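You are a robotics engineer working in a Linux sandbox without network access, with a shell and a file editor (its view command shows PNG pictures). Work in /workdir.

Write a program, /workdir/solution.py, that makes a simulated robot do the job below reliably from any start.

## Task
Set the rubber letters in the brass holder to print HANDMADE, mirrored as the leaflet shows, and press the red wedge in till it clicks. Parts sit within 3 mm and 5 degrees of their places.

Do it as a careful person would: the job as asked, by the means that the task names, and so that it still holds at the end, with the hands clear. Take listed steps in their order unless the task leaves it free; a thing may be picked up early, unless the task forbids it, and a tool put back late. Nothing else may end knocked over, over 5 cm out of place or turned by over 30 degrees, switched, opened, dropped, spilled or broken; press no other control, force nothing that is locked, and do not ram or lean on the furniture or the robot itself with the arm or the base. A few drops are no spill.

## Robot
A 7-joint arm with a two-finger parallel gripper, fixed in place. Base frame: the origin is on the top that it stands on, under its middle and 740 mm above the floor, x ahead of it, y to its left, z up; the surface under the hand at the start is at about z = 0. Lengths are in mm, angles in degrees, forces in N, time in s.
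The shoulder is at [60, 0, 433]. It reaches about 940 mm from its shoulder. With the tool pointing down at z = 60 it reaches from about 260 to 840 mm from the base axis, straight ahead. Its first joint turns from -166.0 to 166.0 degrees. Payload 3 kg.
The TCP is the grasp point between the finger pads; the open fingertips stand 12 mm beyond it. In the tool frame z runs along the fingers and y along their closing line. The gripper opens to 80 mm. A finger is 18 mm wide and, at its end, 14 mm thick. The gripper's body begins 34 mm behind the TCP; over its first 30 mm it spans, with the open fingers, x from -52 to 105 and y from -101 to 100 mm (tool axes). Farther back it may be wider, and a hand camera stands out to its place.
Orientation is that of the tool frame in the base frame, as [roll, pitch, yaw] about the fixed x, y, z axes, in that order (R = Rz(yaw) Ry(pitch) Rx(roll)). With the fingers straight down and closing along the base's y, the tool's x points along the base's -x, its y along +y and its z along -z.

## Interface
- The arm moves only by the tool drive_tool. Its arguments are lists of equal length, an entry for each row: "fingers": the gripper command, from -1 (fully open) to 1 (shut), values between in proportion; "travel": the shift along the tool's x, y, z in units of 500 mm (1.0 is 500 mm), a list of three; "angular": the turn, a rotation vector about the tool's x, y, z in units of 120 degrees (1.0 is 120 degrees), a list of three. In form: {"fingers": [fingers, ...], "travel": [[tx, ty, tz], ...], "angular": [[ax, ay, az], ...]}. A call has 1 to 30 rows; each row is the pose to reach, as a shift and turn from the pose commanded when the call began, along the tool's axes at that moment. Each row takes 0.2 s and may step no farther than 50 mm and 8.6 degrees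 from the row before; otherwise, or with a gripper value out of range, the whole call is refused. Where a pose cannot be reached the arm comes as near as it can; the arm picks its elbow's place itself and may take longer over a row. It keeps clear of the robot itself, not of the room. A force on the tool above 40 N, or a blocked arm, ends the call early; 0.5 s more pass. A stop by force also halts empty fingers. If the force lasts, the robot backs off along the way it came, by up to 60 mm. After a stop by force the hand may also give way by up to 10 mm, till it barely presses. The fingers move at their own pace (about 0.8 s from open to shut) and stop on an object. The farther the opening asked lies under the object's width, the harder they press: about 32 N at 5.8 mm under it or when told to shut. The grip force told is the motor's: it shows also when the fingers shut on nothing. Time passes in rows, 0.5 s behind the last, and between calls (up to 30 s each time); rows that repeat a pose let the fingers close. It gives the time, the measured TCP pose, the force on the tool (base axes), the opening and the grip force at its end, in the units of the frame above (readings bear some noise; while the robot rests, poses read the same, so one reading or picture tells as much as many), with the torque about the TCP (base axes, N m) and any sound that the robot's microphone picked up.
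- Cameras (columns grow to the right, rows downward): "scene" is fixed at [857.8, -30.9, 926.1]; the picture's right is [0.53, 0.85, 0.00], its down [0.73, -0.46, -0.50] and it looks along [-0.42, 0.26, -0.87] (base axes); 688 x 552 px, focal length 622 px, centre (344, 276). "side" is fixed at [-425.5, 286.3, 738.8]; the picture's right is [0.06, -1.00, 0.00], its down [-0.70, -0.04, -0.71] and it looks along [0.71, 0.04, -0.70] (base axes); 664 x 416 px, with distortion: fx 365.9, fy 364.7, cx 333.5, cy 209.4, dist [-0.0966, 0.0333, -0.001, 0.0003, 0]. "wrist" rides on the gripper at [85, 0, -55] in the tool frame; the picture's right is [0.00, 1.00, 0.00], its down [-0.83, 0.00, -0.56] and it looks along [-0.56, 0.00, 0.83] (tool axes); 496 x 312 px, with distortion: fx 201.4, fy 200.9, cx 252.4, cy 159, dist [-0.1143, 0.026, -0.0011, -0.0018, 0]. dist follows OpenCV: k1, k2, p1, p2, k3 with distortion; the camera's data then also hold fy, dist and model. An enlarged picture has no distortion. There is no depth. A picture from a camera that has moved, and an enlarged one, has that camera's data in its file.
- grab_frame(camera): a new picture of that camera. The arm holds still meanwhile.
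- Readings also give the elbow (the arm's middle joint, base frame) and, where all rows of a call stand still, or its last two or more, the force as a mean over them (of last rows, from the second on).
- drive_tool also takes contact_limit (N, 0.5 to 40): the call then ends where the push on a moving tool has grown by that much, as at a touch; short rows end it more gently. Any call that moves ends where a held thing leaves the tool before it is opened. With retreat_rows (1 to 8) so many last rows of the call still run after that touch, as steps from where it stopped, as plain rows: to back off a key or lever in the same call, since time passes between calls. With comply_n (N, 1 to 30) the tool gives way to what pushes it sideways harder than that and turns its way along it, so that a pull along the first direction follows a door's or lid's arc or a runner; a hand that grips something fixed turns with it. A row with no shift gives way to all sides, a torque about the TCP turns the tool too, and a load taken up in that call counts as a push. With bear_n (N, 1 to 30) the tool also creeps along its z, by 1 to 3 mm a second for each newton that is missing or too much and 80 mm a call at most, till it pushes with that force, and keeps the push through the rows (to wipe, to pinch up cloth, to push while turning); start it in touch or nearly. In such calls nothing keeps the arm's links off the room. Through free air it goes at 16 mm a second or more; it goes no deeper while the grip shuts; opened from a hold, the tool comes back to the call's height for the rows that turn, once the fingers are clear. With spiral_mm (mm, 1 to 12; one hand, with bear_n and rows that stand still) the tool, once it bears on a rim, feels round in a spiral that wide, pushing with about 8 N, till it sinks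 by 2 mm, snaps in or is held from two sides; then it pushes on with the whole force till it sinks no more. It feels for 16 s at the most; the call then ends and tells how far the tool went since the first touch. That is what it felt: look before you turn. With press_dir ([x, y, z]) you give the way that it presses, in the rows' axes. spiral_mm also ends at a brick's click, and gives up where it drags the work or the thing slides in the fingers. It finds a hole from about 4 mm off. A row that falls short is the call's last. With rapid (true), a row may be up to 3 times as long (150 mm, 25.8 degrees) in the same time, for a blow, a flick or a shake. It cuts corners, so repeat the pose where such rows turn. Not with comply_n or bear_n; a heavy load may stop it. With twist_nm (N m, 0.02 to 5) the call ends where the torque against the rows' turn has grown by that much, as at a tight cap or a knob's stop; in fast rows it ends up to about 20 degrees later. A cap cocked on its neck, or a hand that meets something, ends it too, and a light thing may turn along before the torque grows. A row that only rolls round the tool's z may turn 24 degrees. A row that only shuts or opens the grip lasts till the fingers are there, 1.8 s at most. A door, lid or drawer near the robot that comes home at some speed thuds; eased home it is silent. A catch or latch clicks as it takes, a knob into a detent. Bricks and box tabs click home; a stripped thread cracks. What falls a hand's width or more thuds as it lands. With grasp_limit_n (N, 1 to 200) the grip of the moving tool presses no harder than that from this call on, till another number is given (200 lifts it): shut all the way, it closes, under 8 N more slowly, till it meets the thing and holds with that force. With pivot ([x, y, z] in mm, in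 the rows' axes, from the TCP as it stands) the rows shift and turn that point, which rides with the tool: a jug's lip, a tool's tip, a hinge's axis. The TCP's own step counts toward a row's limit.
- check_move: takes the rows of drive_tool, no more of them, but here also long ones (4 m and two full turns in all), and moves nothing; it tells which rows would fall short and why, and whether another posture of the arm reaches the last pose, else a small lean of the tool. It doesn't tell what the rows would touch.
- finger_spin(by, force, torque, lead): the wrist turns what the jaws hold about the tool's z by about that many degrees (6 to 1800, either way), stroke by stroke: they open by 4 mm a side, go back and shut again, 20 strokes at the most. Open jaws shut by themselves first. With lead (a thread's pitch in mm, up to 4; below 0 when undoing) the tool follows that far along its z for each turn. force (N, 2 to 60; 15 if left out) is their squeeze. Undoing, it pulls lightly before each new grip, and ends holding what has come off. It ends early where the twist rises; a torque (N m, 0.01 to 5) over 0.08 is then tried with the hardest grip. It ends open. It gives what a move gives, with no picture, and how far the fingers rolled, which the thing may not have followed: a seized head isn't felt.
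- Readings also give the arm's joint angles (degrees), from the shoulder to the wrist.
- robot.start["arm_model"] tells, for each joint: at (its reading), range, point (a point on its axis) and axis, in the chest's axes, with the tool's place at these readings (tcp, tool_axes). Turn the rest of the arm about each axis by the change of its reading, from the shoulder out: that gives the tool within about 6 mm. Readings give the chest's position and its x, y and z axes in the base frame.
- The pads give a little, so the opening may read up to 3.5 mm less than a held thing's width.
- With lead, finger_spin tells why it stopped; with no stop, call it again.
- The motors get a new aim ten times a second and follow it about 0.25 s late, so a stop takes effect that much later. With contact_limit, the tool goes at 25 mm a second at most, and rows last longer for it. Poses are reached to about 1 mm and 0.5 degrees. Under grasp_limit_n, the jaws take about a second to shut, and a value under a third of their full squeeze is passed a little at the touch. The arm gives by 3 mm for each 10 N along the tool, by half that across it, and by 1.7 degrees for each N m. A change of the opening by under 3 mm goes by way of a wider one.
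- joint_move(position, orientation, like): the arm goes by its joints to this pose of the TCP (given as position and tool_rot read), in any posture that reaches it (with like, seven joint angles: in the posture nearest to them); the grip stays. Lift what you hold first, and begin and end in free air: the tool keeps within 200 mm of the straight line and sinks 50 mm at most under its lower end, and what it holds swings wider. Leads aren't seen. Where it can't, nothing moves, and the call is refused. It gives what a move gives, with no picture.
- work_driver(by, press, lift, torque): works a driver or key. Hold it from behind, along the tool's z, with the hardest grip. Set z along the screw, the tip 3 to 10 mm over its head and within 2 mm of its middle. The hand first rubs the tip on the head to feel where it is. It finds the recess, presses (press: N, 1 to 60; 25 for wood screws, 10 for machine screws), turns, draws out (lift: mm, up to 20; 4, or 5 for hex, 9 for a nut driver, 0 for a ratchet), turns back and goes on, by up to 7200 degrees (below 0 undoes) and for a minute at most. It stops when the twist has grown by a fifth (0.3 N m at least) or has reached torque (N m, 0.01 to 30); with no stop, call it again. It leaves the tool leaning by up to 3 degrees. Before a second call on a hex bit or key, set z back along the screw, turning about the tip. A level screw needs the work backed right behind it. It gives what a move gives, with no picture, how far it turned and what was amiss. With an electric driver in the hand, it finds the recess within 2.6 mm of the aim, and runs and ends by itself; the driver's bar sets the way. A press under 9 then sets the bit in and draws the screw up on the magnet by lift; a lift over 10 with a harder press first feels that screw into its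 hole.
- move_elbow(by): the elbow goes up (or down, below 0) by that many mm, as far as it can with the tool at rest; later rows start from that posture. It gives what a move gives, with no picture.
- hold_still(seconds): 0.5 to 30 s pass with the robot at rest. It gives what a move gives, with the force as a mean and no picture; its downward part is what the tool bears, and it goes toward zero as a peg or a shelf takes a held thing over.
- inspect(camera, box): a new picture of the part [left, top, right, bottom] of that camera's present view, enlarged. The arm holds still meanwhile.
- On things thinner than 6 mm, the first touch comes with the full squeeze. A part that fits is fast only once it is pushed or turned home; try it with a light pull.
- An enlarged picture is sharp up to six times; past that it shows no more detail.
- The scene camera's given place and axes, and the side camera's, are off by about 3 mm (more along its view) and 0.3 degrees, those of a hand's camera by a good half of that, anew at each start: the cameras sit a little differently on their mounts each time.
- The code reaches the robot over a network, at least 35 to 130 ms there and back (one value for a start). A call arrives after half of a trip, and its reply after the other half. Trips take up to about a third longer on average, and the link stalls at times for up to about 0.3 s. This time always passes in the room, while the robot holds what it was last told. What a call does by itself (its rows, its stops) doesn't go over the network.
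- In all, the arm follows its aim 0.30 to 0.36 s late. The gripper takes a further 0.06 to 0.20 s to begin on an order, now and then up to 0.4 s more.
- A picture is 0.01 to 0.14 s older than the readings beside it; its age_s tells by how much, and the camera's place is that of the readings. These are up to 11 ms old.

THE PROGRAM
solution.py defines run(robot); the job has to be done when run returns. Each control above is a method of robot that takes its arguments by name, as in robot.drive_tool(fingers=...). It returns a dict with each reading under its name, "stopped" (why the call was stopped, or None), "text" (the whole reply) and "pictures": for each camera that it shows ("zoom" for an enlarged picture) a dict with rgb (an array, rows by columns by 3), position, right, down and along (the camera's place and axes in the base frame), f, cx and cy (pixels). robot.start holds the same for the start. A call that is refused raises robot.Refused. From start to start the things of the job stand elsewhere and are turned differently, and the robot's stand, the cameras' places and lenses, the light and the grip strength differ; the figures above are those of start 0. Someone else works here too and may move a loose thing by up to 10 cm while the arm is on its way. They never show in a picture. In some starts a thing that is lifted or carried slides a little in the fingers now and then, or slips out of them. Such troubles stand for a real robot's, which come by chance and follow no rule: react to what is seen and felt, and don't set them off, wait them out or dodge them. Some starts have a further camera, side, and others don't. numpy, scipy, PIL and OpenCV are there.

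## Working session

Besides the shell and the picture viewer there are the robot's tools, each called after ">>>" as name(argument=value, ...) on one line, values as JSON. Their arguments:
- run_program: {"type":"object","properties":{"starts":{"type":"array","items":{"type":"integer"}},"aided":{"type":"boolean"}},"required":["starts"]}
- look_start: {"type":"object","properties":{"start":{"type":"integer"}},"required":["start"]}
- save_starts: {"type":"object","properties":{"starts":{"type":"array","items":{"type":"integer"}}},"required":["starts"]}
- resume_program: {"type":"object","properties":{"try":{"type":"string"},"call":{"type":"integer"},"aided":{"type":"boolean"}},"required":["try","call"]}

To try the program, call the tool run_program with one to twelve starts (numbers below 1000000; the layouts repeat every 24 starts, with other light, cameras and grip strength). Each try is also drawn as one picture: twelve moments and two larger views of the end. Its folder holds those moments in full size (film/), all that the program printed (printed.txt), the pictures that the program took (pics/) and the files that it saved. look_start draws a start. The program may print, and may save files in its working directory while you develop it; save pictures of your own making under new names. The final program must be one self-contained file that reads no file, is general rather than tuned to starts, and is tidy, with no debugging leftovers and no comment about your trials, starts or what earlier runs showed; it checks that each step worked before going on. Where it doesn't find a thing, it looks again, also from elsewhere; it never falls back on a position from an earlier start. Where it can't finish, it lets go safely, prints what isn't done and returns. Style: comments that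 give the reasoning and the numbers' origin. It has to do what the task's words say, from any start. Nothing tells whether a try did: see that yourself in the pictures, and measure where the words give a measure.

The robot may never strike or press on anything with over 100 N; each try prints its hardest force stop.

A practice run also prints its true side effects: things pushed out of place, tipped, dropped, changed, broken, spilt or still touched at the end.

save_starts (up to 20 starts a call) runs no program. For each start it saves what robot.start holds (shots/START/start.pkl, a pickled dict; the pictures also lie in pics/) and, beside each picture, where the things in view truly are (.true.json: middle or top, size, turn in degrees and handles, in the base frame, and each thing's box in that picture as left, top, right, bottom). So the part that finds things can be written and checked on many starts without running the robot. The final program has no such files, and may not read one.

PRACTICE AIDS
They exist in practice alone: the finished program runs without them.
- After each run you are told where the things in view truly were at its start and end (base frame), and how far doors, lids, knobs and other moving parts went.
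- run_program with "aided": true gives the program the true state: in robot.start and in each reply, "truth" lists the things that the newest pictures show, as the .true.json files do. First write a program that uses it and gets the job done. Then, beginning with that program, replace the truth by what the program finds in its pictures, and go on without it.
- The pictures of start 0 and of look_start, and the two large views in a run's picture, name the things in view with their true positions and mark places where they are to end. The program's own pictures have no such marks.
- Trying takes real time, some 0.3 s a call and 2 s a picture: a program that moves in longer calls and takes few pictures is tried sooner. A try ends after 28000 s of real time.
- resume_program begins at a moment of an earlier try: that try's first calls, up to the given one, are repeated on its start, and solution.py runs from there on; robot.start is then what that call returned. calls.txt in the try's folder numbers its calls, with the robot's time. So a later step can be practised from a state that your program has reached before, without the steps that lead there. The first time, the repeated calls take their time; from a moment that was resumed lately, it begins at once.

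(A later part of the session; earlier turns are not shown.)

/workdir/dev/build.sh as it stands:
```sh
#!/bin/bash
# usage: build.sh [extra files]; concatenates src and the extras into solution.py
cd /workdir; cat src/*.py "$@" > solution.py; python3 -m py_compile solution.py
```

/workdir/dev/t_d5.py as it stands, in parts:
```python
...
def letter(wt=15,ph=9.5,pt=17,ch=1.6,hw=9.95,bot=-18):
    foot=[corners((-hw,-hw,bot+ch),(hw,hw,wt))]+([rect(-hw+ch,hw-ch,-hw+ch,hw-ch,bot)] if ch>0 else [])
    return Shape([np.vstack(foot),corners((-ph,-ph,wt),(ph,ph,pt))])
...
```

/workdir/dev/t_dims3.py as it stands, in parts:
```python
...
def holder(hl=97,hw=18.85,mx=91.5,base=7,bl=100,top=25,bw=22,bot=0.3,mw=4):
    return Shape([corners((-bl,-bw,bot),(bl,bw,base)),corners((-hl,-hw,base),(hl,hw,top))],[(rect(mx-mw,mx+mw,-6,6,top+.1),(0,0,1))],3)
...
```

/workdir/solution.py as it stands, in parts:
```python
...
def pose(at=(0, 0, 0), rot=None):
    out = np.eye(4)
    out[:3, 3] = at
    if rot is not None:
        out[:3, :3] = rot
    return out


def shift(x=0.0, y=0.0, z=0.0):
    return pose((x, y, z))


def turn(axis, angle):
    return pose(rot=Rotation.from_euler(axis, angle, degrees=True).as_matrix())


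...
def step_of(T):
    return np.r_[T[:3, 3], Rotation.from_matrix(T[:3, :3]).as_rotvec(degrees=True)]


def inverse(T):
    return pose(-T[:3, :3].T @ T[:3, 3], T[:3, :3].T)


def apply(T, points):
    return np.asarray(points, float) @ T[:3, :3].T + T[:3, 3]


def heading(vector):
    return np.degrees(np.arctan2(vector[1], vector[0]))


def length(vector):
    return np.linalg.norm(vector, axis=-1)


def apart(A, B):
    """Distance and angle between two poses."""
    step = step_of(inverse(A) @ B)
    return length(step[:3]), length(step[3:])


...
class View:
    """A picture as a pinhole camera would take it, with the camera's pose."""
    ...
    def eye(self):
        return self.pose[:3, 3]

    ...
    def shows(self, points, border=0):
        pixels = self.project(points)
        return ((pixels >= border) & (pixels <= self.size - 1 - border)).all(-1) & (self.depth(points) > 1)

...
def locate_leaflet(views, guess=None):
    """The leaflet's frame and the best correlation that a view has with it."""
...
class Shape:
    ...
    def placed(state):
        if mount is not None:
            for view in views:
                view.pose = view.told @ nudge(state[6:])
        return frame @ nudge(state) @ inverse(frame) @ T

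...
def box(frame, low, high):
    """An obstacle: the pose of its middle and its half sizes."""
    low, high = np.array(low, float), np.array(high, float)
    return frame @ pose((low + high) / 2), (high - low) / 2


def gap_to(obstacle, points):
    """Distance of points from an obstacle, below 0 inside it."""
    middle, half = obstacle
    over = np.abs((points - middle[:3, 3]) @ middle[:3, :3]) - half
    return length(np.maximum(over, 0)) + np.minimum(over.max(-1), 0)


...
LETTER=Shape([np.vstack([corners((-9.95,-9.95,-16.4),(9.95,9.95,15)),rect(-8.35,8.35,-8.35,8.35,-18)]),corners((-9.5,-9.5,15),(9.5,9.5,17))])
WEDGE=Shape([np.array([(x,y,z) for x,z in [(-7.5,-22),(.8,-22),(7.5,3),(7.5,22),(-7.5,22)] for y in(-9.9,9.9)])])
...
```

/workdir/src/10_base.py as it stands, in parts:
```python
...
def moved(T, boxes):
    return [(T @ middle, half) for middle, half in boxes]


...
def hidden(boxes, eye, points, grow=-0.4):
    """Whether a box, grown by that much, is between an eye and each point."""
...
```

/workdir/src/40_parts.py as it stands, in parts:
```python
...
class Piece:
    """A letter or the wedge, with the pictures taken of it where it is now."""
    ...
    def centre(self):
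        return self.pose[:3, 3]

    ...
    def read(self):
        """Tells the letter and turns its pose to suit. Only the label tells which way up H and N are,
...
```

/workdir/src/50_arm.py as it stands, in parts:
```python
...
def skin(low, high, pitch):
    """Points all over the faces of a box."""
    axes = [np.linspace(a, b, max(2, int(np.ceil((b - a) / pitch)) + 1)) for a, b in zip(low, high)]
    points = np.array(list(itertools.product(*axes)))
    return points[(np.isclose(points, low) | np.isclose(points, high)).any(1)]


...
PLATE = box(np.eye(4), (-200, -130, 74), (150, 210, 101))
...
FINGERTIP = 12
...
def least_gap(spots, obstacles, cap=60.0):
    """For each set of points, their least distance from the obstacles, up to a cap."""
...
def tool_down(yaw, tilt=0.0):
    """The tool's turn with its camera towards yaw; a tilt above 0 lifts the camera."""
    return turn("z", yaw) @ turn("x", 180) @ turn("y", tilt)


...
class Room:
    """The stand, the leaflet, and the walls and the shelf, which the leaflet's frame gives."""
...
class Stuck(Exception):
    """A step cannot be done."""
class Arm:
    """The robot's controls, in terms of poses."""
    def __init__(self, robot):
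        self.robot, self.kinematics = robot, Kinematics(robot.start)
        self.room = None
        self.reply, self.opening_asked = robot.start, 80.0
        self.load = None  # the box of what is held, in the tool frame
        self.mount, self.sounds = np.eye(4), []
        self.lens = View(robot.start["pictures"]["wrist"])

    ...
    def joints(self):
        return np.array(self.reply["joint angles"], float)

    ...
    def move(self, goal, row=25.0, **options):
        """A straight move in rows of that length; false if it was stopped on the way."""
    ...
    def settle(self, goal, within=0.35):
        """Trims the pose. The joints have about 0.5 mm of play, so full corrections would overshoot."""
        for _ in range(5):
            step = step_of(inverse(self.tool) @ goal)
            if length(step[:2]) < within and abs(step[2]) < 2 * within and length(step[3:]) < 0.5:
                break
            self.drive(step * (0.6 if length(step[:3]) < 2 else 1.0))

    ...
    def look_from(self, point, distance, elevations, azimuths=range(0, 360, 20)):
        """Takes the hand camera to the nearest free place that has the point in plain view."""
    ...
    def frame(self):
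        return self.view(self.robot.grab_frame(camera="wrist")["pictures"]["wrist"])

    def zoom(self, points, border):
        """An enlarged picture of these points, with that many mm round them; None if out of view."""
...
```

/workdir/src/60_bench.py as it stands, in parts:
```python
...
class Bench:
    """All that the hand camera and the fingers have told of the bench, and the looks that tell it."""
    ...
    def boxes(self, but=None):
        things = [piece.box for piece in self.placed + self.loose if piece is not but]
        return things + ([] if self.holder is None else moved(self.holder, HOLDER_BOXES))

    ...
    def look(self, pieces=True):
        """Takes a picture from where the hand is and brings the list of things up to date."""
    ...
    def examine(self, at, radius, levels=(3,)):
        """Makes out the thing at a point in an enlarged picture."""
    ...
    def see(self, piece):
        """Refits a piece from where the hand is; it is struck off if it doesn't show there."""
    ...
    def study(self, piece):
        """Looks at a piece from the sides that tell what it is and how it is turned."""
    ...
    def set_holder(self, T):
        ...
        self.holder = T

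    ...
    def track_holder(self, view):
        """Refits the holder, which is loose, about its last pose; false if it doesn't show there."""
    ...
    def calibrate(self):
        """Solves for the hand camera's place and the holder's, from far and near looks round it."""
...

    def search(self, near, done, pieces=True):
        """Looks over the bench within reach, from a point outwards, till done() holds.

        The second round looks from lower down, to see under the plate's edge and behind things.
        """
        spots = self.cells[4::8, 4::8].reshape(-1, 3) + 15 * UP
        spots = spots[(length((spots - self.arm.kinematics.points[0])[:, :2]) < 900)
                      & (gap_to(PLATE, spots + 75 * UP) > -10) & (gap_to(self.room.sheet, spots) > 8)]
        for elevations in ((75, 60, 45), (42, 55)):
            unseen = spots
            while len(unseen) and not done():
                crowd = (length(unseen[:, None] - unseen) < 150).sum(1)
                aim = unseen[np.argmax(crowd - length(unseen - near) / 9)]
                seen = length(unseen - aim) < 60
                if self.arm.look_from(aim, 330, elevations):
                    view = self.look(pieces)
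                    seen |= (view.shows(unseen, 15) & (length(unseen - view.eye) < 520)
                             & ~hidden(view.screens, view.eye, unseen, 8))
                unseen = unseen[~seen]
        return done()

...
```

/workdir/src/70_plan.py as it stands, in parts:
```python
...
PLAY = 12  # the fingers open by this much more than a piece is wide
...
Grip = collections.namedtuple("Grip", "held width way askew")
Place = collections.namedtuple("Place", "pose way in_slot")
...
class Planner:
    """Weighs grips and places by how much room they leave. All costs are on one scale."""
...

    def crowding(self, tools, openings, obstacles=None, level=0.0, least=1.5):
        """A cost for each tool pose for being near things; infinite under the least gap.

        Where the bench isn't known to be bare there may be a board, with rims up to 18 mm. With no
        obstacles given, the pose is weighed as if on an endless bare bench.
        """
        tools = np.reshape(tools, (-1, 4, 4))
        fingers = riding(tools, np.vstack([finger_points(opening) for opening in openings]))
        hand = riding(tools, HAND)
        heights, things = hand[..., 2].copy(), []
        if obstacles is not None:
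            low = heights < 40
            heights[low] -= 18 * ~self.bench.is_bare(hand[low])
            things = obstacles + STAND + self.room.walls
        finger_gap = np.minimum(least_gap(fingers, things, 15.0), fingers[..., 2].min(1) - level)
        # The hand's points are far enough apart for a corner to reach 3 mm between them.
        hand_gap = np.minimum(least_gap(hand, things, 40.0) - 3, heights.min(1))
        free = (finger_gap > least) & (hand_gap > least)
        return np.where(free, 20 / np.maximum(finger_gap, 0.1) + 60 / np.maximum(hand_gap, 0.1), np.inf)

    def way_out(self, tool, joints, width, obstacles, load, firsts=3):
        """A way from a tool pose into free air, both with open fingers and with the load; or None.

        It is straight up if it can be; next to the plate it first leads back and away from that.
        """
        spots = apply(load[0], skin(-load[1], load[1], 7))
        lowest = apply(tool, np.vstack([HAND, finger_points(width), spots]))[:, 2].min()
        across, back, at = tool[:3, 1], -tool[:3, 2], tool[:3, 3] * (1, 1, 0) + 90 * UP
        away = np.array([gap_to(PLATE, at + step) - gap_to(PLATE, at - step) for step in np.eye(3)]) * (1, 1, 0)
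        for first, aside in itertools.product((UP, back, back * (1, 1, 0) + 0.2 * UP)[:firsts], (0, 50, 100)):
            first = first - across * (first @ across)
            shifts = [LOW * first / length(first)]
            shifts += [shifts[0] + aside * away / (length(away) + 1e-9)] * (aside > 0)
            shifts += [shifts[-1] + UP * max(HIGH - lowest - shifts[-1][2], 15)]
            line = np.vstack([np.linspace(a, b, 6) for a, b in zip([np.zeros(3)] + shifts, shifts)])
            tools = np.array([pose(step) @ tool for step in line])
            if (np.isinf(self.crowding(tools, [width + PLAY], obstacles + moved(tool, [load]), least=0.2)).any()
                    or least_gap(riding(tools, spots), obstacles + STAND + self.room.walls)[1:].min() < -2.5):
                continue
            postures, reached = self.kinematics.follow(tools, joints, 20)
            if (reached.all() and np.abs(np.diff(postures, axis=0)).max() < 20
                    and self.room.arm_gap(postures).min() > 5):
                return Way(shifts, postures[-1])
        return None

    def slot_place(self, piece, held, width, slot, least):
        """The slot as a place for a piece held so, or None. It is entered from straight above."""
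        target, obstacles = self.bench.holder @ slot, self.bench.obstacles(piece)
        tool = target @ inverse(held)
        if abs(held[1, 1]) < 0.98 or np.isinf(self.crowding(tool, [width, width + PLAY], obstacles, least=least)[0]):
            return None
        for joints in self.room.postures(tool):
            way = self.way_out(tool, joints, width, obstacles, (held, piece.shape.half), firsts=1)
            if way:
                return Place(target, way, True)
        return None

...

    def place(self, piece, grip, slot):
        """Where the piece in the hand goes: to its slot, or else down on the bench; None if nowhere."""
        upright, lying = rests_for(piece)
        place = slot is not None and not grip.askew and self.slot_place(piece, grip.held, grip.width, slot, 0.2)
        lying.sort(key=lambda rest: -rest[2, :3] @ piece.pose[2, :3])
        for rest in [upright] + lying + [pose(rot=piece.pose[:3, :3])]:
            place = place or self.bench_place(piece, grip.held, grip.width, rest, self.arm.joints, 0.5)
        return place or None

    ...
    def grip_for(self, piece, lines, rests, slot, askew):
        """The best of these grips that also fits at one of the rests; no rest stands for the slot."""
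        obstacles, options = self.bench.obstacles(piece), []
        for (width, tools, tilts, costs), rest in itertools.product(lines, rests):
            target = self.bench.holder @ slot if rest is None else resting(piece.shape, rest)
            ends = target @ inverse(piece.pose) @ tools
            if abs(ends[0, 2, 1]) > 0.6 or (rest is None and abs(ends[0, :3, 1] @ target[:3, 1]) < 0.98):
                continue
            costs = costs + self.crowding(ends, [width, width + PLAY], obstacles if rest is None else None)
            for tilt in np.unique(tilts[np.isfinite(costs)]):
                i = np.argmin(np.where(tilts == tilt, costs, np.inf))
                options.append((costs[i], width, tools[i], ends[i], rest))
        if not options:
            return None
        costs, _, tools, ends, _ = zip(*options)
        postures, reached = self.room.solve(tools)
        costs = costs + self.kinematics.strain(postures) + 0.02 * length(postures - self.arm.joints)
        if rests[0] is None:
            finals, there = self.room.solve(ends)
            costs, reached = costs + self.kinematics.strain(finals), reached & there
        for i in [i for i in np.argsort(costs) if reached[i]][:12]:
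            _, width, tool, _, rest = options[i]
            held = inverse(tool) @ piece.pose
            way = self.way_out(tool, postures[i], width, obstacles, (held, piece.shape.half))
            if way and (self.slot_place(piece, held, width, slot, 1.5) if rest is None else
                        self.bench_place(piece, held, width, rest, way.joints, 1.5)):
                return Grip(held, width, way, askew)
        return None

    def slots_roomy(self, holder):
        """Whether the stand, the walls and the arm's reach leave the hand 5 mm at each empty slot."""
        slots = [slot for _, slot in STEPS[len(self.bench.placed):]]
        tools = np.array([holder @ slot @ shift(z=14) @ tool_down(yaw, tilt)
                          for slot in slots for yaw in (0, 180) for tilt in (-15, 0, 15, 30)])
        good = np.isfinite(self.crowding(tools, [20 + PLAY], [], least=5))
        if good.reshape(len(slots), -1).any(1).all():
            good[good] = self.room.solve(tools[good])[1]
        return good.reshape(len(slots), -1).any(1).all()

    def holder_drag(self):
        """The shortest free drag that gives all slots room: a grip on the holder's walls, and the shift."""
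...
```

```bash
cd /workdir; python3 - <<'E'
p='src/70_plan.py'; s=open(p).read()
s=s.replace("def way_out(self, tool, joints, width, obstacles, load, firsts=3):","def way_out(self, tool, joints, width, obstacles, load, straight=False):")
s=s.replace('''        for first, aside in itertools.product((UP, back, back * (1, 1, 0) + 0.2 * UP)[:firsts], (0, 50, 100)):
''','''        ways = itertools.product((UP, back, back * (1, 1, 0) + 0.2 * UP), (0, 50, 100))
        for first, aside in [(UP, 0)] if straight else ways:
''')
s=s.replace("firsts=1)","straight=True)")
s=s.replace("level=0.0, least=1.5):","level=0.0, least=1.2):").replace("slot, 1.5) if rest","slot, 1.2) if rest").replace("way.joints, 1.5)","way.joints, 1.2)")
s=s.replace('''    def slots_roomy(self''','''    def blockers(self, slot):
        """The loose pieces where a piece and the fingers round it go down to a slot."""
        at = self.bench.holder @ shift(slot[0, 3])
        zone = [box(at, (-9, -9, 9), (22, 9, 100)), box(at, (-14, -44, 27), (18, 44, 100))]
        return [piece for piece in self.bench.loose
                if least_gap(apply(piece.pose, skin(-piece.shape.half, piece.shape.half, 5))[None], zone)[0] < 0]

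    def slots_roomy(self''')
open(p,'w').write(s)

p='src/60_bench.py'; s=open(p).read()
a=s.index('    def search(self, near')
s=s[:a]+'''    def look_at_holder(self, sides, distance=230, elevations=(56, 45, 68), x=0.0):
        """Looks at the holder from one of these sides, counted from its red end; false if it isn't there."""
        facing = heading(self.holder[:3, 0])
        azimuths = [facing + side + off for side in sides for off in (-25, 0, 25)]
        return (self.arm.look_from(apply(self.holder, (x, 0, 25)), distance, elevations, azimuths)
                and self.track_holder(self.look()))

    def find_holder(self):
        """Makes sure of the holder's pose, and searches for it if it has gone."""
        if self.holder is not None and (self.look_at_holder((0, 180)) or self.look_at_holder((90, 270), 300)):
            return
        near = apply(self.room.leaflet, (0, -220, 0)) if self.holder is None else self.holder[:3, 3]
        last = self.holder
        if not self.search(near, lambda: self.holder is not last, pieces=False):
            raise Stuck("the holder was not found")

    def search(self, near, done, radius=2000, pieces=True):
        """Looks over the bench within reach, from a point outwards, till done() holds.

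        The second round looks from lower down, to see under the plate's edge and behind things.
        """
        spots = self.cells[4::8, 4::8].reshape(-1, 3) + 15 * UP
        spots = spots[(length((spots - self.arm.kinematics.points[0])[:, :2]) < 900) & (length(spots - near) < radius)
                      & (gap_to(PLATE, spots + 75 * UP) > -10) & (gap_to(self.room.sheet, spots) > 8)]
        for elevations in ((75, 60, 45), (42, 55)):
            unseen = spots
            while len(unseen) and not done():
                crowd = (length(unseen[:, None] - unseen) < 150).sum(1)
                aim = unseen[np.argmax(crowd - length(unseen - near) / 9)]
                seen = length(unseen - aim) < 60
                if self.arm.look_from(aim, 330, elevations):
                    view = self.look(pieces)
                    seen |= (view.shows(unseen, 15) & (length(unseen - view.eye) < 520)
                             & ~hidden(view.screens, view.eye, unseen, 8))
                unseen = unseen[~seen]
        return done()

    def search_holder(self):
        """Looks for a piece that fell into or onto the holder, where its tint doesn't give it away."""
        if not self.look_at_holder((90, 270), 220, (60, 45)):
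            return
        doubts = list(self.doubts)
        for x in range(-80, 100, 27):
            filled = any(length(apply(self.holder, (x, 0, 27)) - piece.centre) < 11 for piece in self.placed)
            self.examine(apply(self.holder, (x, 0, 55 if filled else 28)), 20, (45,) if filled else (9, 25))
        self.doubts = doubts

    def missing(self):
        """The names of the pieces that are still needed and not known."""
        needed = collections.Counter(name for name, _ in STEPS[len(self.placed):])
        return needed - collections.Counter(piece.name for piece in self.loose)

    def take_stock(self, near):
        """Looks till all pieces that are still needed are known: about a point, in the holder, everywhere."""
        visited = []

        def complete():
            while self.missing():
                unnamed = [piece for piece in self.loose if not (piece.name or piece.studied)]
                doubts = [at for at in self.doubts if all(length(at - other) > 25 for other in visited)]
                if unnamed:
                    self.study(unnamed[0])
                elif doubts:
                    visited.append(min(doubts, key=lambda at: length(at - self.arm.tool[:3, 3])))
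                    self.clear_doubt(visited[-1])
                else:
                    return False
            return True

        if not self.search(near, complete, 130):
            if length(near - self.holder[:3, 3]) < 250 and self.arm.drops:
                self.search_holder()
            if not self.search(near, complete):
                self.search_holder()

    def clear_doubt(self, at):
        """Looks closely at what wasn't made out, from up to three sides."""
        for azimuths in (range(0, 360, 20), *(range(first, first + 90, 20) for first in (0, 120, 240))):
            if any(length(at - other) < 25 for other in self.doubts) and self.arm.look_from(at, 200, (65, 50), azimuths):
                self.look()

    def seated(self, step):
        """The piece of a step, if it shows from where the hand is in its slot and rightly turned; else None."""
        name, slot = STEPS[step]
        shape, T = WEDGE if name == "wedge" else LETTER, self.holder @ slot
        view = self.arm.zoom(T[:3, 3] + 10 * UP, 28)
        if view is None:
            return None
        view.screens += [each for each in self.boxes() if length(each[0][:3, 3] - T[:3, 3]) > 9]
        found, share = fit([view], shape, T, (3, 0.3, 0.3, 0.5, 1, 0.5), T[:3, :3], (1.5, 1.5, 1, 0.7, 0.5))
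        piece = Piece(shape, found, view)
        # The job allows 3 mm and 5 degrees; what is left of that is for the errors of this measure.
        distance, angle = apart(T, piece.pose)
        return piece if share > 0.5 and piece.name == name and distance < 2 and angle < 3 else None

    def check_row(self):
        """Checks the row from its labels' side. From the first fault on, its pieces count as loose."""
        for step in range(len(self.placed)):
            x = STEPS[step][1][0, 3]
            # One look serves three pieces; a piece that fails is given another from a different side.
            if step % 3 == 0:
                self.look_at_holder((270,), 190, (45, 56), x + 20)
            if not (self.seated(step) or self.look_at_holder((90, 0, 180), 190, x=x) and self.seated(step)):
                self.placed, self.loose = self.placed[:step], self.loose + self.placed[step + 1:]
                return False
        return True
'''
open(p,'w').write(s)
p='src/50_arm.py'; s=open(p).read()
s=s.replace("self.mount, self.sounds = np.eye(4), []","self.mount, self.sounds, self.drops = np.eye(4), [], 0")
open(p,'w').write(s)
E
cat > src/80_job.py <<'E'

# ---------------------------------------------------------------------------------------------
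# The job
# ---------------------------------------------------------------------------------------------

EMPTY = 8  # fingers that shut farther than this hold nothing; the wedge's tip is the thinnest thing


def squared(held):
    """A piece's pose in the hand once the pads lie flat on it: centred, with an axis along the closing line."""
    axis = held[:3, np.abs(held[1, :3]).argmax()]
    align = Rotation.align_vectors([(0, np.sign(axis[1]), 0)], [axis])[0].as_matrix()
    return pose(held[:3, 3] * (1, 0, 1), align @ held[:3, :3])


class Job:
    """The steps of the leaflet, each taken from what the bench shows at that moment."""

    def __init__(self, robot):
        self.arm = Arm(robot)
        self.bench = self.planner = None
        self.clicked = False

    def survey(self):
        """Finds the leaflet, which gives the room; then the holder, the camera's true place and the pieces."""
        arm = self.arm
        views = [View(picture) for picture in arm.robot.start["pictures"].values()]
        leaflet, score = locate_leaflet(views)
        for _ in range(3):
            # The leaflet correlates by 0.55 and more, a wrong place by under 0.4.
            if score < 0.45:
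                arm.move(shift(z=20) @ arm.tool @ turn("z", -80), contact_limit=5)
                views.append(arm.frame())
                leaflet, score = locate_leaflet(views)
        if score < 0.45:
            raise Stuck("the leaflet was not found")
        arm.room, views = Room(arm.kinematics, leaflet), []
        for x in (-120, 120):
            azimuths = [heading(-leaflet[:3, 1]) + off for off in (-20, 0, 20)]
            if arm.look_from(apply(leaflet, (x, 20, 90)), 380, (40, 55), azimuths):
                views.append(arm.frame())
        closer, score = locate_leaflet(views, leaflet) if views else (leaflet, 0)
        arm.room = Room(arm.kinematics, closer if score > 0.45 else leaflet)
        self.bench = Bench(arm)
        self.planner = Planner(self.bench)
        for _ in range(3):
            self.bench.find_holder()
            if self.bench.calibrate():
                break
        self.bench.take_stock(self.bench.holder[:3, 3])

    def leave(self, tool, shifts):
        """Backs out along a way from a tool pose."""
        for step in shifts:
            if not self.arm.move(pose(step) @ tool, 6, contact_limit=8) and not self.dropped():
                self.arm.move(pose(step) @ tool, 3, contact_limit=15)

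    def dropped(self):
        """Whether the piece in the hand has just gone."""
        gone = self.arm.load is not None and self.arm.reply["opening"] < EMPTY
        if gone:
            self.arm.load = None
            self.arm.drops += 1
        return gone

    def take(self, piece, grip):
        """Grips a piece and lifts it, looking again on the way down; gives the grip as it came out, or None."""
        arm, bench, planned, known = self.arm, self.bench, piece.pose, (piece.name, piece.oriented)
        arm.grip(grip.width + PLAY)
        if not arm.travel(grip.way.joints):
            return None
        bench.look()
        shifts, tool = grip.way.shifts, planned @ inverse(grip.held)
        for level in reversed(range(len(shifts))):
            free = piece in bench.loose and arm.move(pose(shifts[level]) @ tool, 6, contact_limit=5)
            if free:
                bench.see(piece)
            distance, angle = apart(planned, piece.pose)
            fresh = piece.pose @ inverse(grip.held)
            room = self.planner.crowding(fresh, [grip.width + PLAY], bench.obstacles(piece), least=0.3)
            if not (free and piece in bench.loose and distance < 6 and angle < 8 and np.isfinite(room[0])
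                    and (not known[1] or known == (piece.name, piece.oriented))):
                self.leave(tool, shifts[level:])
                return None
            tool = fresh
        arm.move(pose(shifts[0]) @ tool, 3, contact_limit=5)
        arm.move(tool, 2, contact_limit=4)
        if apart(arm.tool, tool)[0] > 2.5:
            # A finger has met something unseen: the next plan keeps both off where they are now.
            tips = [arm.tool @ turn("z", side) @ shift(y=grip.width / 2 + PLAY / 2) for side in (0, 180)]
            bench.bumps += [box(tip, (-9, 0, FINGERTIP), (9, 14, FINGERTIP + 6)) for tip in tips]
        elif arm.grip(0) > EMPTY:
            held = inverse(arm.tool) @ piece.pose
            arm.load = (held, piece.shape.half)
            bench.loose.remove(piece)
            self.leave(arm.tool, shifts)
            return grip._replace(held=held)
        arm.grip(grip.width + PLAY)
        self.leave(tool, shifts)
        return None

    def feel_hold(self, piece, grip):
        """The grip with the piece as it now sits in the fingers, where it may have slid; None if it is gone."""
        arm = self.arm
        if self.dropped() or arm.load is None:
            return None
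        held = squared(grip.held)
        width = 2 * np.abs(held[1, :3]) @ piece.shape.half
        if grip.askew and arm.reply["opening"] > width + 1.5:
            return grip  # it is held by its edges, as it stood
        arm.load = None  # it must not hide itself
        view, axes = arm.zoom(apply(arm.tool @ held, piece.shape.vertices), 12), arm.tool[:3, :3]

        def refit(step):
            start = arm.tool @ shift(step[0], 0, step[1]) @ turn("y", step[2]) @ held
            return fit([view], piece.shape, start, (2, 0.3, 2, 0.3, 4, 0.3), axes, (2.5, 1.6, 1, 0.7, 0.5))

        T, share = refit((0, 0, 0))
        if share < 0.8:
            steps = itertools.product((0, -5, 5), (0, 5, 10), (0, -12, 12, -25, 25))
            T, share = max([(T, share + 0.08)] + [refit(step) for step in steps], key=lambda entry: entry[1])
        held = squared(inverse(arm.tool) @ T) if share > 0.5 else held
        arm.load = (held, piece.shape.half)
        return grip._replace(held=held)

    def bring(self, piece, grip, slot):
        """Takes the piece in the hand to its slot, or to a spot on the bench, and lets go of it there."""
        arm, bench, planner = self.arm, self.bench, self.planner
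        back = Place(piece.pose, grip.way, False)
        for attempt in range(6):
            grip = self.feel_hold(piece, grip)
            if grip is None:
                return
            place = planner.place(piece, grip, slot if attempt < 4 else None) or back
            if not arm.travel(place.way.joints):
                continue
            view = bench.look()
            if place.in_slot and not (bench.track_holder(view) and apart(place.pose, bench.holder @ slot)[0] < 3):
                bench.find_holder()
                continue
            grip = self.feel_hold(piece, grip)
            if grip is None:
                return
            if place.in_slot:
                if not planner.blockers(slot) and planner.slot_place(piece, grip.held, grip.width, slot, 0.2):
                    return self.insert(piece, grip, slot, place.way)
            elif place is back or planner.spot_free(piece, grip, place):
                return self.set_down(piece, grip, place)
        raise Stuck("no place to set a piece down could be reached")

    def release(self, piece, grip, way):
        """Opens the fingers, backs out and counts the piece as loose where it was let go."""
        arm, gone = self.arm, self.dropped() or self.arm.load is None
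        tool = arm.tool
        arm.load = None
        arm.grip(grip.width + PLAY)
        self.leave(tool, way.shifts)
        if not gone:
            piece.pose, piece.views, piece.oriented, piece.studied = tool @ grip.held, [], False, False
            self.bench.loose.append(piece)

    def set_down(self, piece, grip, place):
        """Lowers a piece till it touches the bench."""
        tool = place.pose @ inverse(grip.held)
        if all(self.arm.move(pose(step) @ tool, 6, contact_limit=4) for step in [*place.way.shifts[::-1], 8 * UP]):
            self.arm.move(shift(z=-8) @ tool, 1, contact_limit=2.5)
        self.release(piece, grip, place.way)
        if piece in self.bench.loose:
            self.bench.see(piece)

    def insert(self, piece, grip, slot, way):
        """Lowers a piece into the channel a little beyond its slot, slides it up to the row and seats it."""
        arm, target = self.arm, self.bench.holder @ slot

        def at(x, y, z):
            return target @ shift(x, y, z) @ inverse(grip.held)

        def offset():
            return (inverse(target) @ arm.tool @ grip.held)[:3, 3]

        # The foot is at the row's top 36 mm up and at the rim 16 mm up. The channel has 0.4 mm of play
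        # a side and the foot a chamfer of 1 mm, so tries that far apart leave no gap between them.
        arm.move(at(2.5, 0, 42), 6, contact_limit=5)
        for x, y in ((2.5, 0), (2.5, 1), (2.5, -1), (4, 2), (4, -2), (5.5, 0), (5.5, 1), (5.5, -1)):
            arm.move(at(x, y, max(offset()[2], 20)), 2, contact_limit=5)
            if arm.move(at(x, y, 20), 2, contact_limit=4):
                arm.settle(at(x, y, 20))
                arm.move(at(x, y, 8), 1.5, contact_limit=5)
            if self.dropped() or offset()[2] < 11:
                break
            arm.move(shift(z=4) @ arm.tool, 2)
        else:
            self.leave(at(*offset()[:2], 0), way.shifts)
            self.bench.find_holder()
            return self.bring(piece, grip, None)
        if arm.load is not None:
            if not arm.move(at(-1.2, *offset()[1:]), 0.6, contact_limit=2.5):
                arm.move(at(*(offset() + (0.4, 0, 0))))
            heard = len(arm.sounds)
            arm.move(at(*offset()[:2], -3), 1, contact_limit=5)
            if piece.shape is WEDGE:
                self.press(heard, 20)
        self.release(piece, grip, way)

    def press(self, heard, force):
        """Pushes straight down, with that force at the most, till the wedge clicks."""
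        arm = self.arm
        for _ in range(12):
            self.clicked |= any("snap" in sound or "click" in sound for sound in arm.sounds[heard:])
            if self.clicked or abs(arm.reply["force"][2]) > force:
                return
            arm.move(shift(z=-2) @ arm.tool, 0.7)

    def press_wedge(self, wedge, slot):
        """Presses the wedge in with the shut fingers' tips."""
        arm = self.arm
        for tilt, yaw in itertools.product((0, 15, 30, -15), (0, 180)):
            held = inverse(shift(z=WEDGE.half[2] + 4) @ tool_down(yaw, tilt) @ shift(z=-FINGERTIP))
            place = self.planner.slot_place(wedge, held, 0, slot, 0.2)
            if place and arm.grip(0) < EMPTY and arm.travel(place.way.joints):
                heard, tool = len(arm.sounds), place.pose @ inverse(held)
                arm.move(pose(place.way.shifts[-1]) @ tool, 6, contact_limit=4)
                arm.move(shift(z=-6) @ tool, 2, contact_limit=4)
                self.press(heard, 30)
                self.leave(tool, place.way.shifts)
                return

    def drag_holder(self):
        """Draws the holder a little away from what leaves the hand no room at a slot."""
        arm, bench = self.arm, self.bench
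        bench.find_holder()
        plan = None if self.planner.slots_roomy(bench.holder) else self.planner.holder_drag()
        if plan is None:
            return
        (grip, drag), planned = plan, bench.holder
        tool = planned @ inverse(grip.held)
        arm.grip(grip.width + PLAY)
        if arm.travel(grip.way.joints) and bench.track_holder(bench.look()) and apart(planned, bench.holder)[0] < 3:
            if arm.move(tool, 2, contact_limit=4) and abs(arm.grip(0) - grip.width) < 4:
                arm.move(pose(drag) @ tool, 2, contact_limit=15)
                bench.set_holder(pose((arm.tool - tool)[:3, 3] * (1, 1, 0)) @ bench.holder)
            arm.grip(grip.width + PLAY)
            self.leave(arm.tool, grip.way.shifts)
        bench.find_holder()

    def confirm(self, piece):
        """Adds a piece that is about in the next slot to the row, if a look finds it seated."""
        bench, step = self.bench, len(self.bench.placed)
        if piece.shape is WEDGE and not self.clicked:
            self.press_wedge(piece, STEPS[step][1])
        bench.loose.remove(piece)
        bench.placed.append(piece)
        seated = (bench.track_holder(self.arm.frame()) and bench.seated(step)
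                  or bench.look_at_holder((270, 90), 190, x=STEPS[step][1][0, 3]) and bench.seated(step))
        bench.placed.pop()
        if seated and (piece.shape is LETTER or self.clicked):
            bench.placed.append(seated)
            return True
        bench.loose.append(piece)
        return False

    def advance(self):
        """Does the next thing towards filling the first empty slot."""
        bench, planner = self.bench, self.planner
        name, slot = STEPS[len(bench.placed)]
        if name in bench.missing():
            bench.take_stock(self.arm.tool[:3, 3] * (1, 1, 0))
        wanted = sorted((piece for piece in bench.loose if piece.name == name),
                        key=lambda piece: length(piece.centre - (bench.holder @ slot)[:3, 3]))
        if wanted and length(apply(inverse(bench.holder @ slot), wanted[0].centre) * (1, 1, 0.3)) < 6:
            if self.confirm(wanted[0]):
                # The wedge locks the row, so the row is checked before it and once more after it.
                if len(bench.placed) >= len(STEPS) - 1:
                    bench.check_row()
                return
            if self.clicked:
                raise Stuck("the wedge has clicked, but it doesn't show in its place")
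        if not planner.slots_roomy(bench.holder):
            self.drag_holder()
        # Only pieces of the job are moved. One that is upright and unnamed may be a spare letter.
        needed = [piece for piece in bench.loose if piece.name in dict(STEPS)
                  or piece.name is None and piece.pose[2, 2] < 0.9]
        blockers = [piece for piece in planner.blockers(slot) if piece not in wanted[:1]]
        aside = [piece for piece in needed if piece not in wanted
                 and (piece.name is None and name in bench.missing()
                      or any(length(piece.centre - other.centre) < 80 for other in wanted))]
        if not blockers + wanted + aside:
            raise Stuck(f"{name} was not found")
        for piece in blockers + wanted + aside:
            bench.study(piece)
            aim = slot if piece.name == name and piece.oriented and not blockers else None
            grip = piece in bench.loose and planner.grip(piece, aim)
            if grip:
                grip = self.take(piece, grip)
                if grip:
                    self.bring(piece, grip, aim)
                return
        # Nothing can be gripped as things are known: what was only suspected is dropped, and all is seen anew.
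        bench.bumps, bench.doubts = [], []
        for piece in blockers + wanted:
            if piece in bench.loose and self.arm.look_from(piece.centre, 200, (70, 55, 40)):
                bench.look()
                if piece in bench.loose:
                    bench.see(piece)

    def work(self):
        self.survey()
        tries = collections.Counter()
        while len(self.bench.placed) < len(STEPS):
            step = len(self.bench.placed)
            tries[step] += 1
            # A piece that lies on its side takes three moves and a check; the rest is for mishaps.
            if tries[step] > 20:
                raise Stuck(f"{STEPS[step][0]} could not be set")
            if self.clicked and step < len(STEPS) - 1:
                raise Stuck("the wedge has locked a row that isn't right")
            self.advance()

    def stand_back(self):
        """Sets down whatever is still held, straight below, and ends with the hand open and high."""
        arm = self.arm
        if arm.load is not None:
            top = arm.tool
            arm.move(pose(top[:3, 3] * (1, 1, 0), top[:3, :3]), 2, contact_limit=3)
            arm.load = None
            arm.grip(arm.reply["opening"] + PLAY)
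            arm.move(top, 6, contact_limit=8)
        if self.bench is not None and self.bench.holder is not None:
            arm.look_from(self.bench.holder[:3, 3], 340, (70, 56))
            arm.grip(80)


def run(robot):
    job = Job(robot)
    try:
        job.work()
        print("HANDMADE is set, and the wedge has clicked in.")
    except Stuck as reason:
        done = len(job.bench.placed) if job.bench else 0
        print(f"Not finished: {reason}. Not done: {', '.join(name for name, _ in STEPS[done:])}.")
    job.stand_back()
E
python3 - <<'E'
p='/workdir/src/70_plan.py'; s=open(p).read()
s=s.replace('''    def place(self, piece, grip, slot):''','''    def spot_free(self, piece, grip, place):
        """Whether a place on the bench still suits, after a look at it and at the piece in the hand."""
        obstacles = self.bench.obstacles(piece)
        room = self.crowding(place.pose @ inverse(grip.held), [grip.width + PLAY], obstacles, least=0.2)
        return np.isfinite(room[0]) and least_gap(place.pose[None, None, :3, 3], obstacles)[0] > 30

    def place(self, piece, grip, slot):''')
open(p,'w').write(s)
E
cat > dev/trace.py <<'E'

# ---- development tracing (not part of the final program)
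import functools,time,traceback,pickle
np.set_printoptions(precision=1,suppress=True,linewidth=220)
DEPTH=[0]; ARM=[None]; SHOTS=[]; TRUTH={}; LOG=open('log.txt','w'); NPIC=[0]
def say(*a):
    print('%6.1f'%ARM[0].reply['time_s'] if ARM[0] else '','  '*DEPTH[0],*a,file=LOG,flush=True)
def brief(x):
    if isinstance(x,Piece): return '<%s%s %s up%s>'%(x.name,'' if x.oriented else '?',x.centre.round(1),x.pose[2,:3].round(2).tolist())
    if isinstance(x,Grip): return 'Grip(w%.0f %s %s %s J%s)'%(x.width,step_of(inverse(x.held)),'K' if x.askew else '',np.array(x.way.shifts).round().tolist(),x.way.joints.round())
    if isinstance(x,Place): return 'Place(%s %s)'%(step_of(x.pose),x.in_slot)
    if isinstance(x,np.ndarray): return str(step_of(x)) if x.shape==(4,4) else str(x)
    if isinstance(x,View): return 'view'
    if isinstance(x,(tuple,list)): return '('+', '.join(map(brief,x))+')'
    if callable(x) or isinstance(x,Way): return '.'
    if isinstance(x,float): return '%.2f'%x
    return str(x)[:60]
def traced(owner,name,enter=True,after=None,show=True):
    f=getattr(owner,name) if owner else globals()[name]
    @functools.wraps(f)
    def g(*a,**k):
        args=brief(a[1:] if owner else a) if show else ''
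        if enter: say(name,args)
        DEPTH[0]+=1
        try: r=f(*a,**k)
        finally: DEPTH[0]-=1
        extra=after(a,r) if after else ''
        if not enter or r is not None or extra: say(name,'' if enter else args,'->',brief(r),extra)
        return r
    if owner: setattr(owner,name,g)
    else: globals()[name]=g
for n in 'survey take bring insert set_down press_wedge drag_holder confirm advance feel_hold'.split(): traced(Job,n)
for n in 'study calibrate find_holder search search_holder take_stock clear_doubt check_row seated'.split(): traced(Bench,n)
traced(Bench,'see',False,lambda a,r:brief(a[1])+terr(a[1]))
traced(Bench,'examine',False,lambda a,r:brief([p for p in a[0].loose if length(p.centre-a[1])<35]))
traced(Bench,'track_holder',False,lambda a,r:brief(a[0].holder)+herr(a[0].holder),False)
traced(Bench,'spot_holder',False,lambda a,r:brief(a[0].holder))
traced(Bench,'look',False,lambda a,r:'loose %s doubts %s'%(''.join((p.name or '?')[0] for p in a[0].loose),brief(a[0].doubts)),False)
for n in 'grip place holder_drag'.split(): traced(Planner,n,False,show=False)
traced(None,'locate_leaflet',False,show=False)
def terr(p):
    ts=[t for t in TRUTH.values() if 'board' not in t['name']]
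    if not ts: return ''
    t=min(ts,key=lambda t:length(np.array(t['centre'])-p.centre)); return ' truth %s err %s'%(t['name'][-5:],p.centre-t['centre'])
def herr(H):
    t=[t for t in TRUTH.values() if 'holder' in t['name']]
    return ' err %s %.1f'%((H[:3,3]-t[0]['centre'])[:2],(heading(H[:3,0])-t[0]['yaw']+180)%360-180) if t else ''
_call=Arm.call
def call(self,control,**k):
    ARM[0]=self; before=self.reply; ok=_call(self,control,**k); r=self.reply
    if r is before: say('REFUSED',control.__name__,str(k)[:200])
    elif r['stopped'] or 'heard' in r['text']: say('STOP',r['stopped'],r['position'],r['force'],r['opening'],[l for l in r['text'].splitlines() if l.startswith('heard')])
    elif length(r['force'])>3: say('force',r['position'],r['force'])
    return ok
Arm.call=call
_travel=Arm.travel
def travel(self,end):
    ok=_travel(self,end)
    if not ok: say('TRAVEL FAILED',end,self.joints)
    elif np.abs(self.joints-end).max()>8: say('POSTURE DIFFERS',end,self.joints)
    return ok
Arm.travel=travel
_view=Arm.view
def view(self,picture):
    v=_view(self,picture); NPIC[0]+=1; v.number=NPIC[0]
    SHOTS.append(dict(n=NPIC[0],t=self.reply['time_s'],jpg=cv2.imencode('.png',v.rgb.astype(np.uint8))[1],K=v.K,told=v.told,mount=self.mount,screens=v.screens,tool=self.tool)); return v
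Arm.view=view
_fit=fit
def fit(views,shape,T,spread,*a,**k):
    r=_fit(views,shape,T,spread,*a,**k)
    import sys
    who=sys._getframe(1).f_code.co_name
    if who in('seated','fit_holder') or who=='refit' and tuple(sys._getframe(1).f_locals['step'])==(0,0,0):
        say('   fit',who,'#%s'%[getattr(v,'number',0) for v in views],step_of(inverse(T)@r[0]),'%.2f'%r[1],brief(r[2:]))
    return r
_run=run
def run(robot):
    for name in ('grab_frame','inspect'):
        def wrap(f):
            def g(**k):
                r=f(**k); tr=r.get('truth')
                if tr:
                    TRUTH.clear()
                    for t in (tr if isinstance(tr,list) else tr['things']): TRUTH[(t['name'],tuple(t['centre']))]=t
                return r
            return g
        try: setattr(robot,name,wrap(getattr(robot,name)))
        except Exception as e: print(e)
    t0=time.time()
    try: _run(robot)
    except Exception: print(traceback.format_exc()[-1500:]); say(traceback.format_exc())
    print('pictures',NPIC[0],'real %.0f cpu %.0f'%(time.time()-t0,time.process_time()),'drops',ARM[0] and ARM[0].drops)
    pickle.dump(SHOTS,open('shots.pkl','wb'))
E
dev/build.sh dev/trace.py; python3 -m pyflakes solution.py 2>/dev/null | head; wc solution.py
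```

```text
  2013  12984 105932 solution.py
```

>>> run_program(starts=[19], aided=true)

```text
start 19: the program ran to its end; ended at 1697 s after 1287 calls; force stops 0; side effects: none; picture: runs/011_start19/film.png
truly, at the start (base frame, mm): brass letter holder middle [511.0, 301.0, 13.0], turned -159.0 degrees; rubber letter e middle [404.0, 135.0, 18.0], turned -21.0 degrees; rubber letter d middle [502.0, 152.0, 18.0], turned 116.0 degrees; rubber letter a middle [671.0, 177.0, 24.0], turned -30.0 degrees; rubber letter m middle [661.0, 110.0, 18.0], turned -171.0 degrees; rubber letter d middle [259.0, 391.0, 18.0], turned 64.0 degrees; rubber letter n middle [754.0, 377.0, 18.0], turned -84.0 degrees; rubber letter a middle [370.0, 359.0, 18.0], turned 34.0 degrees; rubber letter h middle [331.0, 149.0, 18.0], turned -139.0 degrees; red wedge middle [651.0, 385.0, 22.0], turned -82.0 degrees; word stamp leaflet middle [483.0, 530.0, 133.0], turned -1.0 degrees; rubber letter t middle [185.0, 277.0, 24.0], turned -2.0 degrees; rubber letter s middle [183.0, 207.0, 24.0], turned -2.0 degrees; first letter board middle [184.0, 242.0, 6.0], turned -2.0 degrees; second letter board middle [758.0, 235.0, 9.0], turned 1.0 degrees; rubber letter r middle [817.0, 271.0, 24.0], turned 1.0 degrees
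truly, at the end (base frame, mm): brass letter holder middle [511.0, 301.0, 13.0], turned -159.0 degrees; rubber letter e middle [583.0, 329.0, 27.0], turned -159.0 degrees; rubber letter d middle [556.0, 157.0, 18.0], turned -168.0 degrees; rubber letter a middle [671.0, 177.0, 24.0], turned -30.0 degrees; rubber letter m middle [661.0, 110.0, 18.0], turned -171.0 degrees; rubber letter d middle [259.0, 391.0, 18.0], turned 64.0 degrees; rubber letter n middle [754.0, 377.0, 18.0], turned -84.0 degrees; rubber letter a middle [370.0, 359.0, 18.0], turned 34.0 degrees; rubber letter h middle [331.0, 149.0, 18.0], turned -139.0 degrees; red wedge middle [651.0, 385.0, 22.0], turned -82.0 degrees; word stamp leaflet middle [483.0, 530.0, 133.0], turned -1.0 degrees; rubber letter t middle [185.0, 277.0, 24.0], turned -2.0 degrees; second letter board middle [758.0, 235.0, 9.0], turned 1.0 degrees; rubber letter s middle [183.0, 207.0, 24.0], turned -2.0 degrees; first letter board middle [184.0, 242.0, 6.0], turned -2.0 degrees; rubber letter r middle [817.0, 271.0, 24.0], turned 1.0 degrees
Not finished: D could not be set. Not done: D, A, M, D, N, A, H, wedge.
pictures 649 real 2620 cpu 633 drops 0
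```

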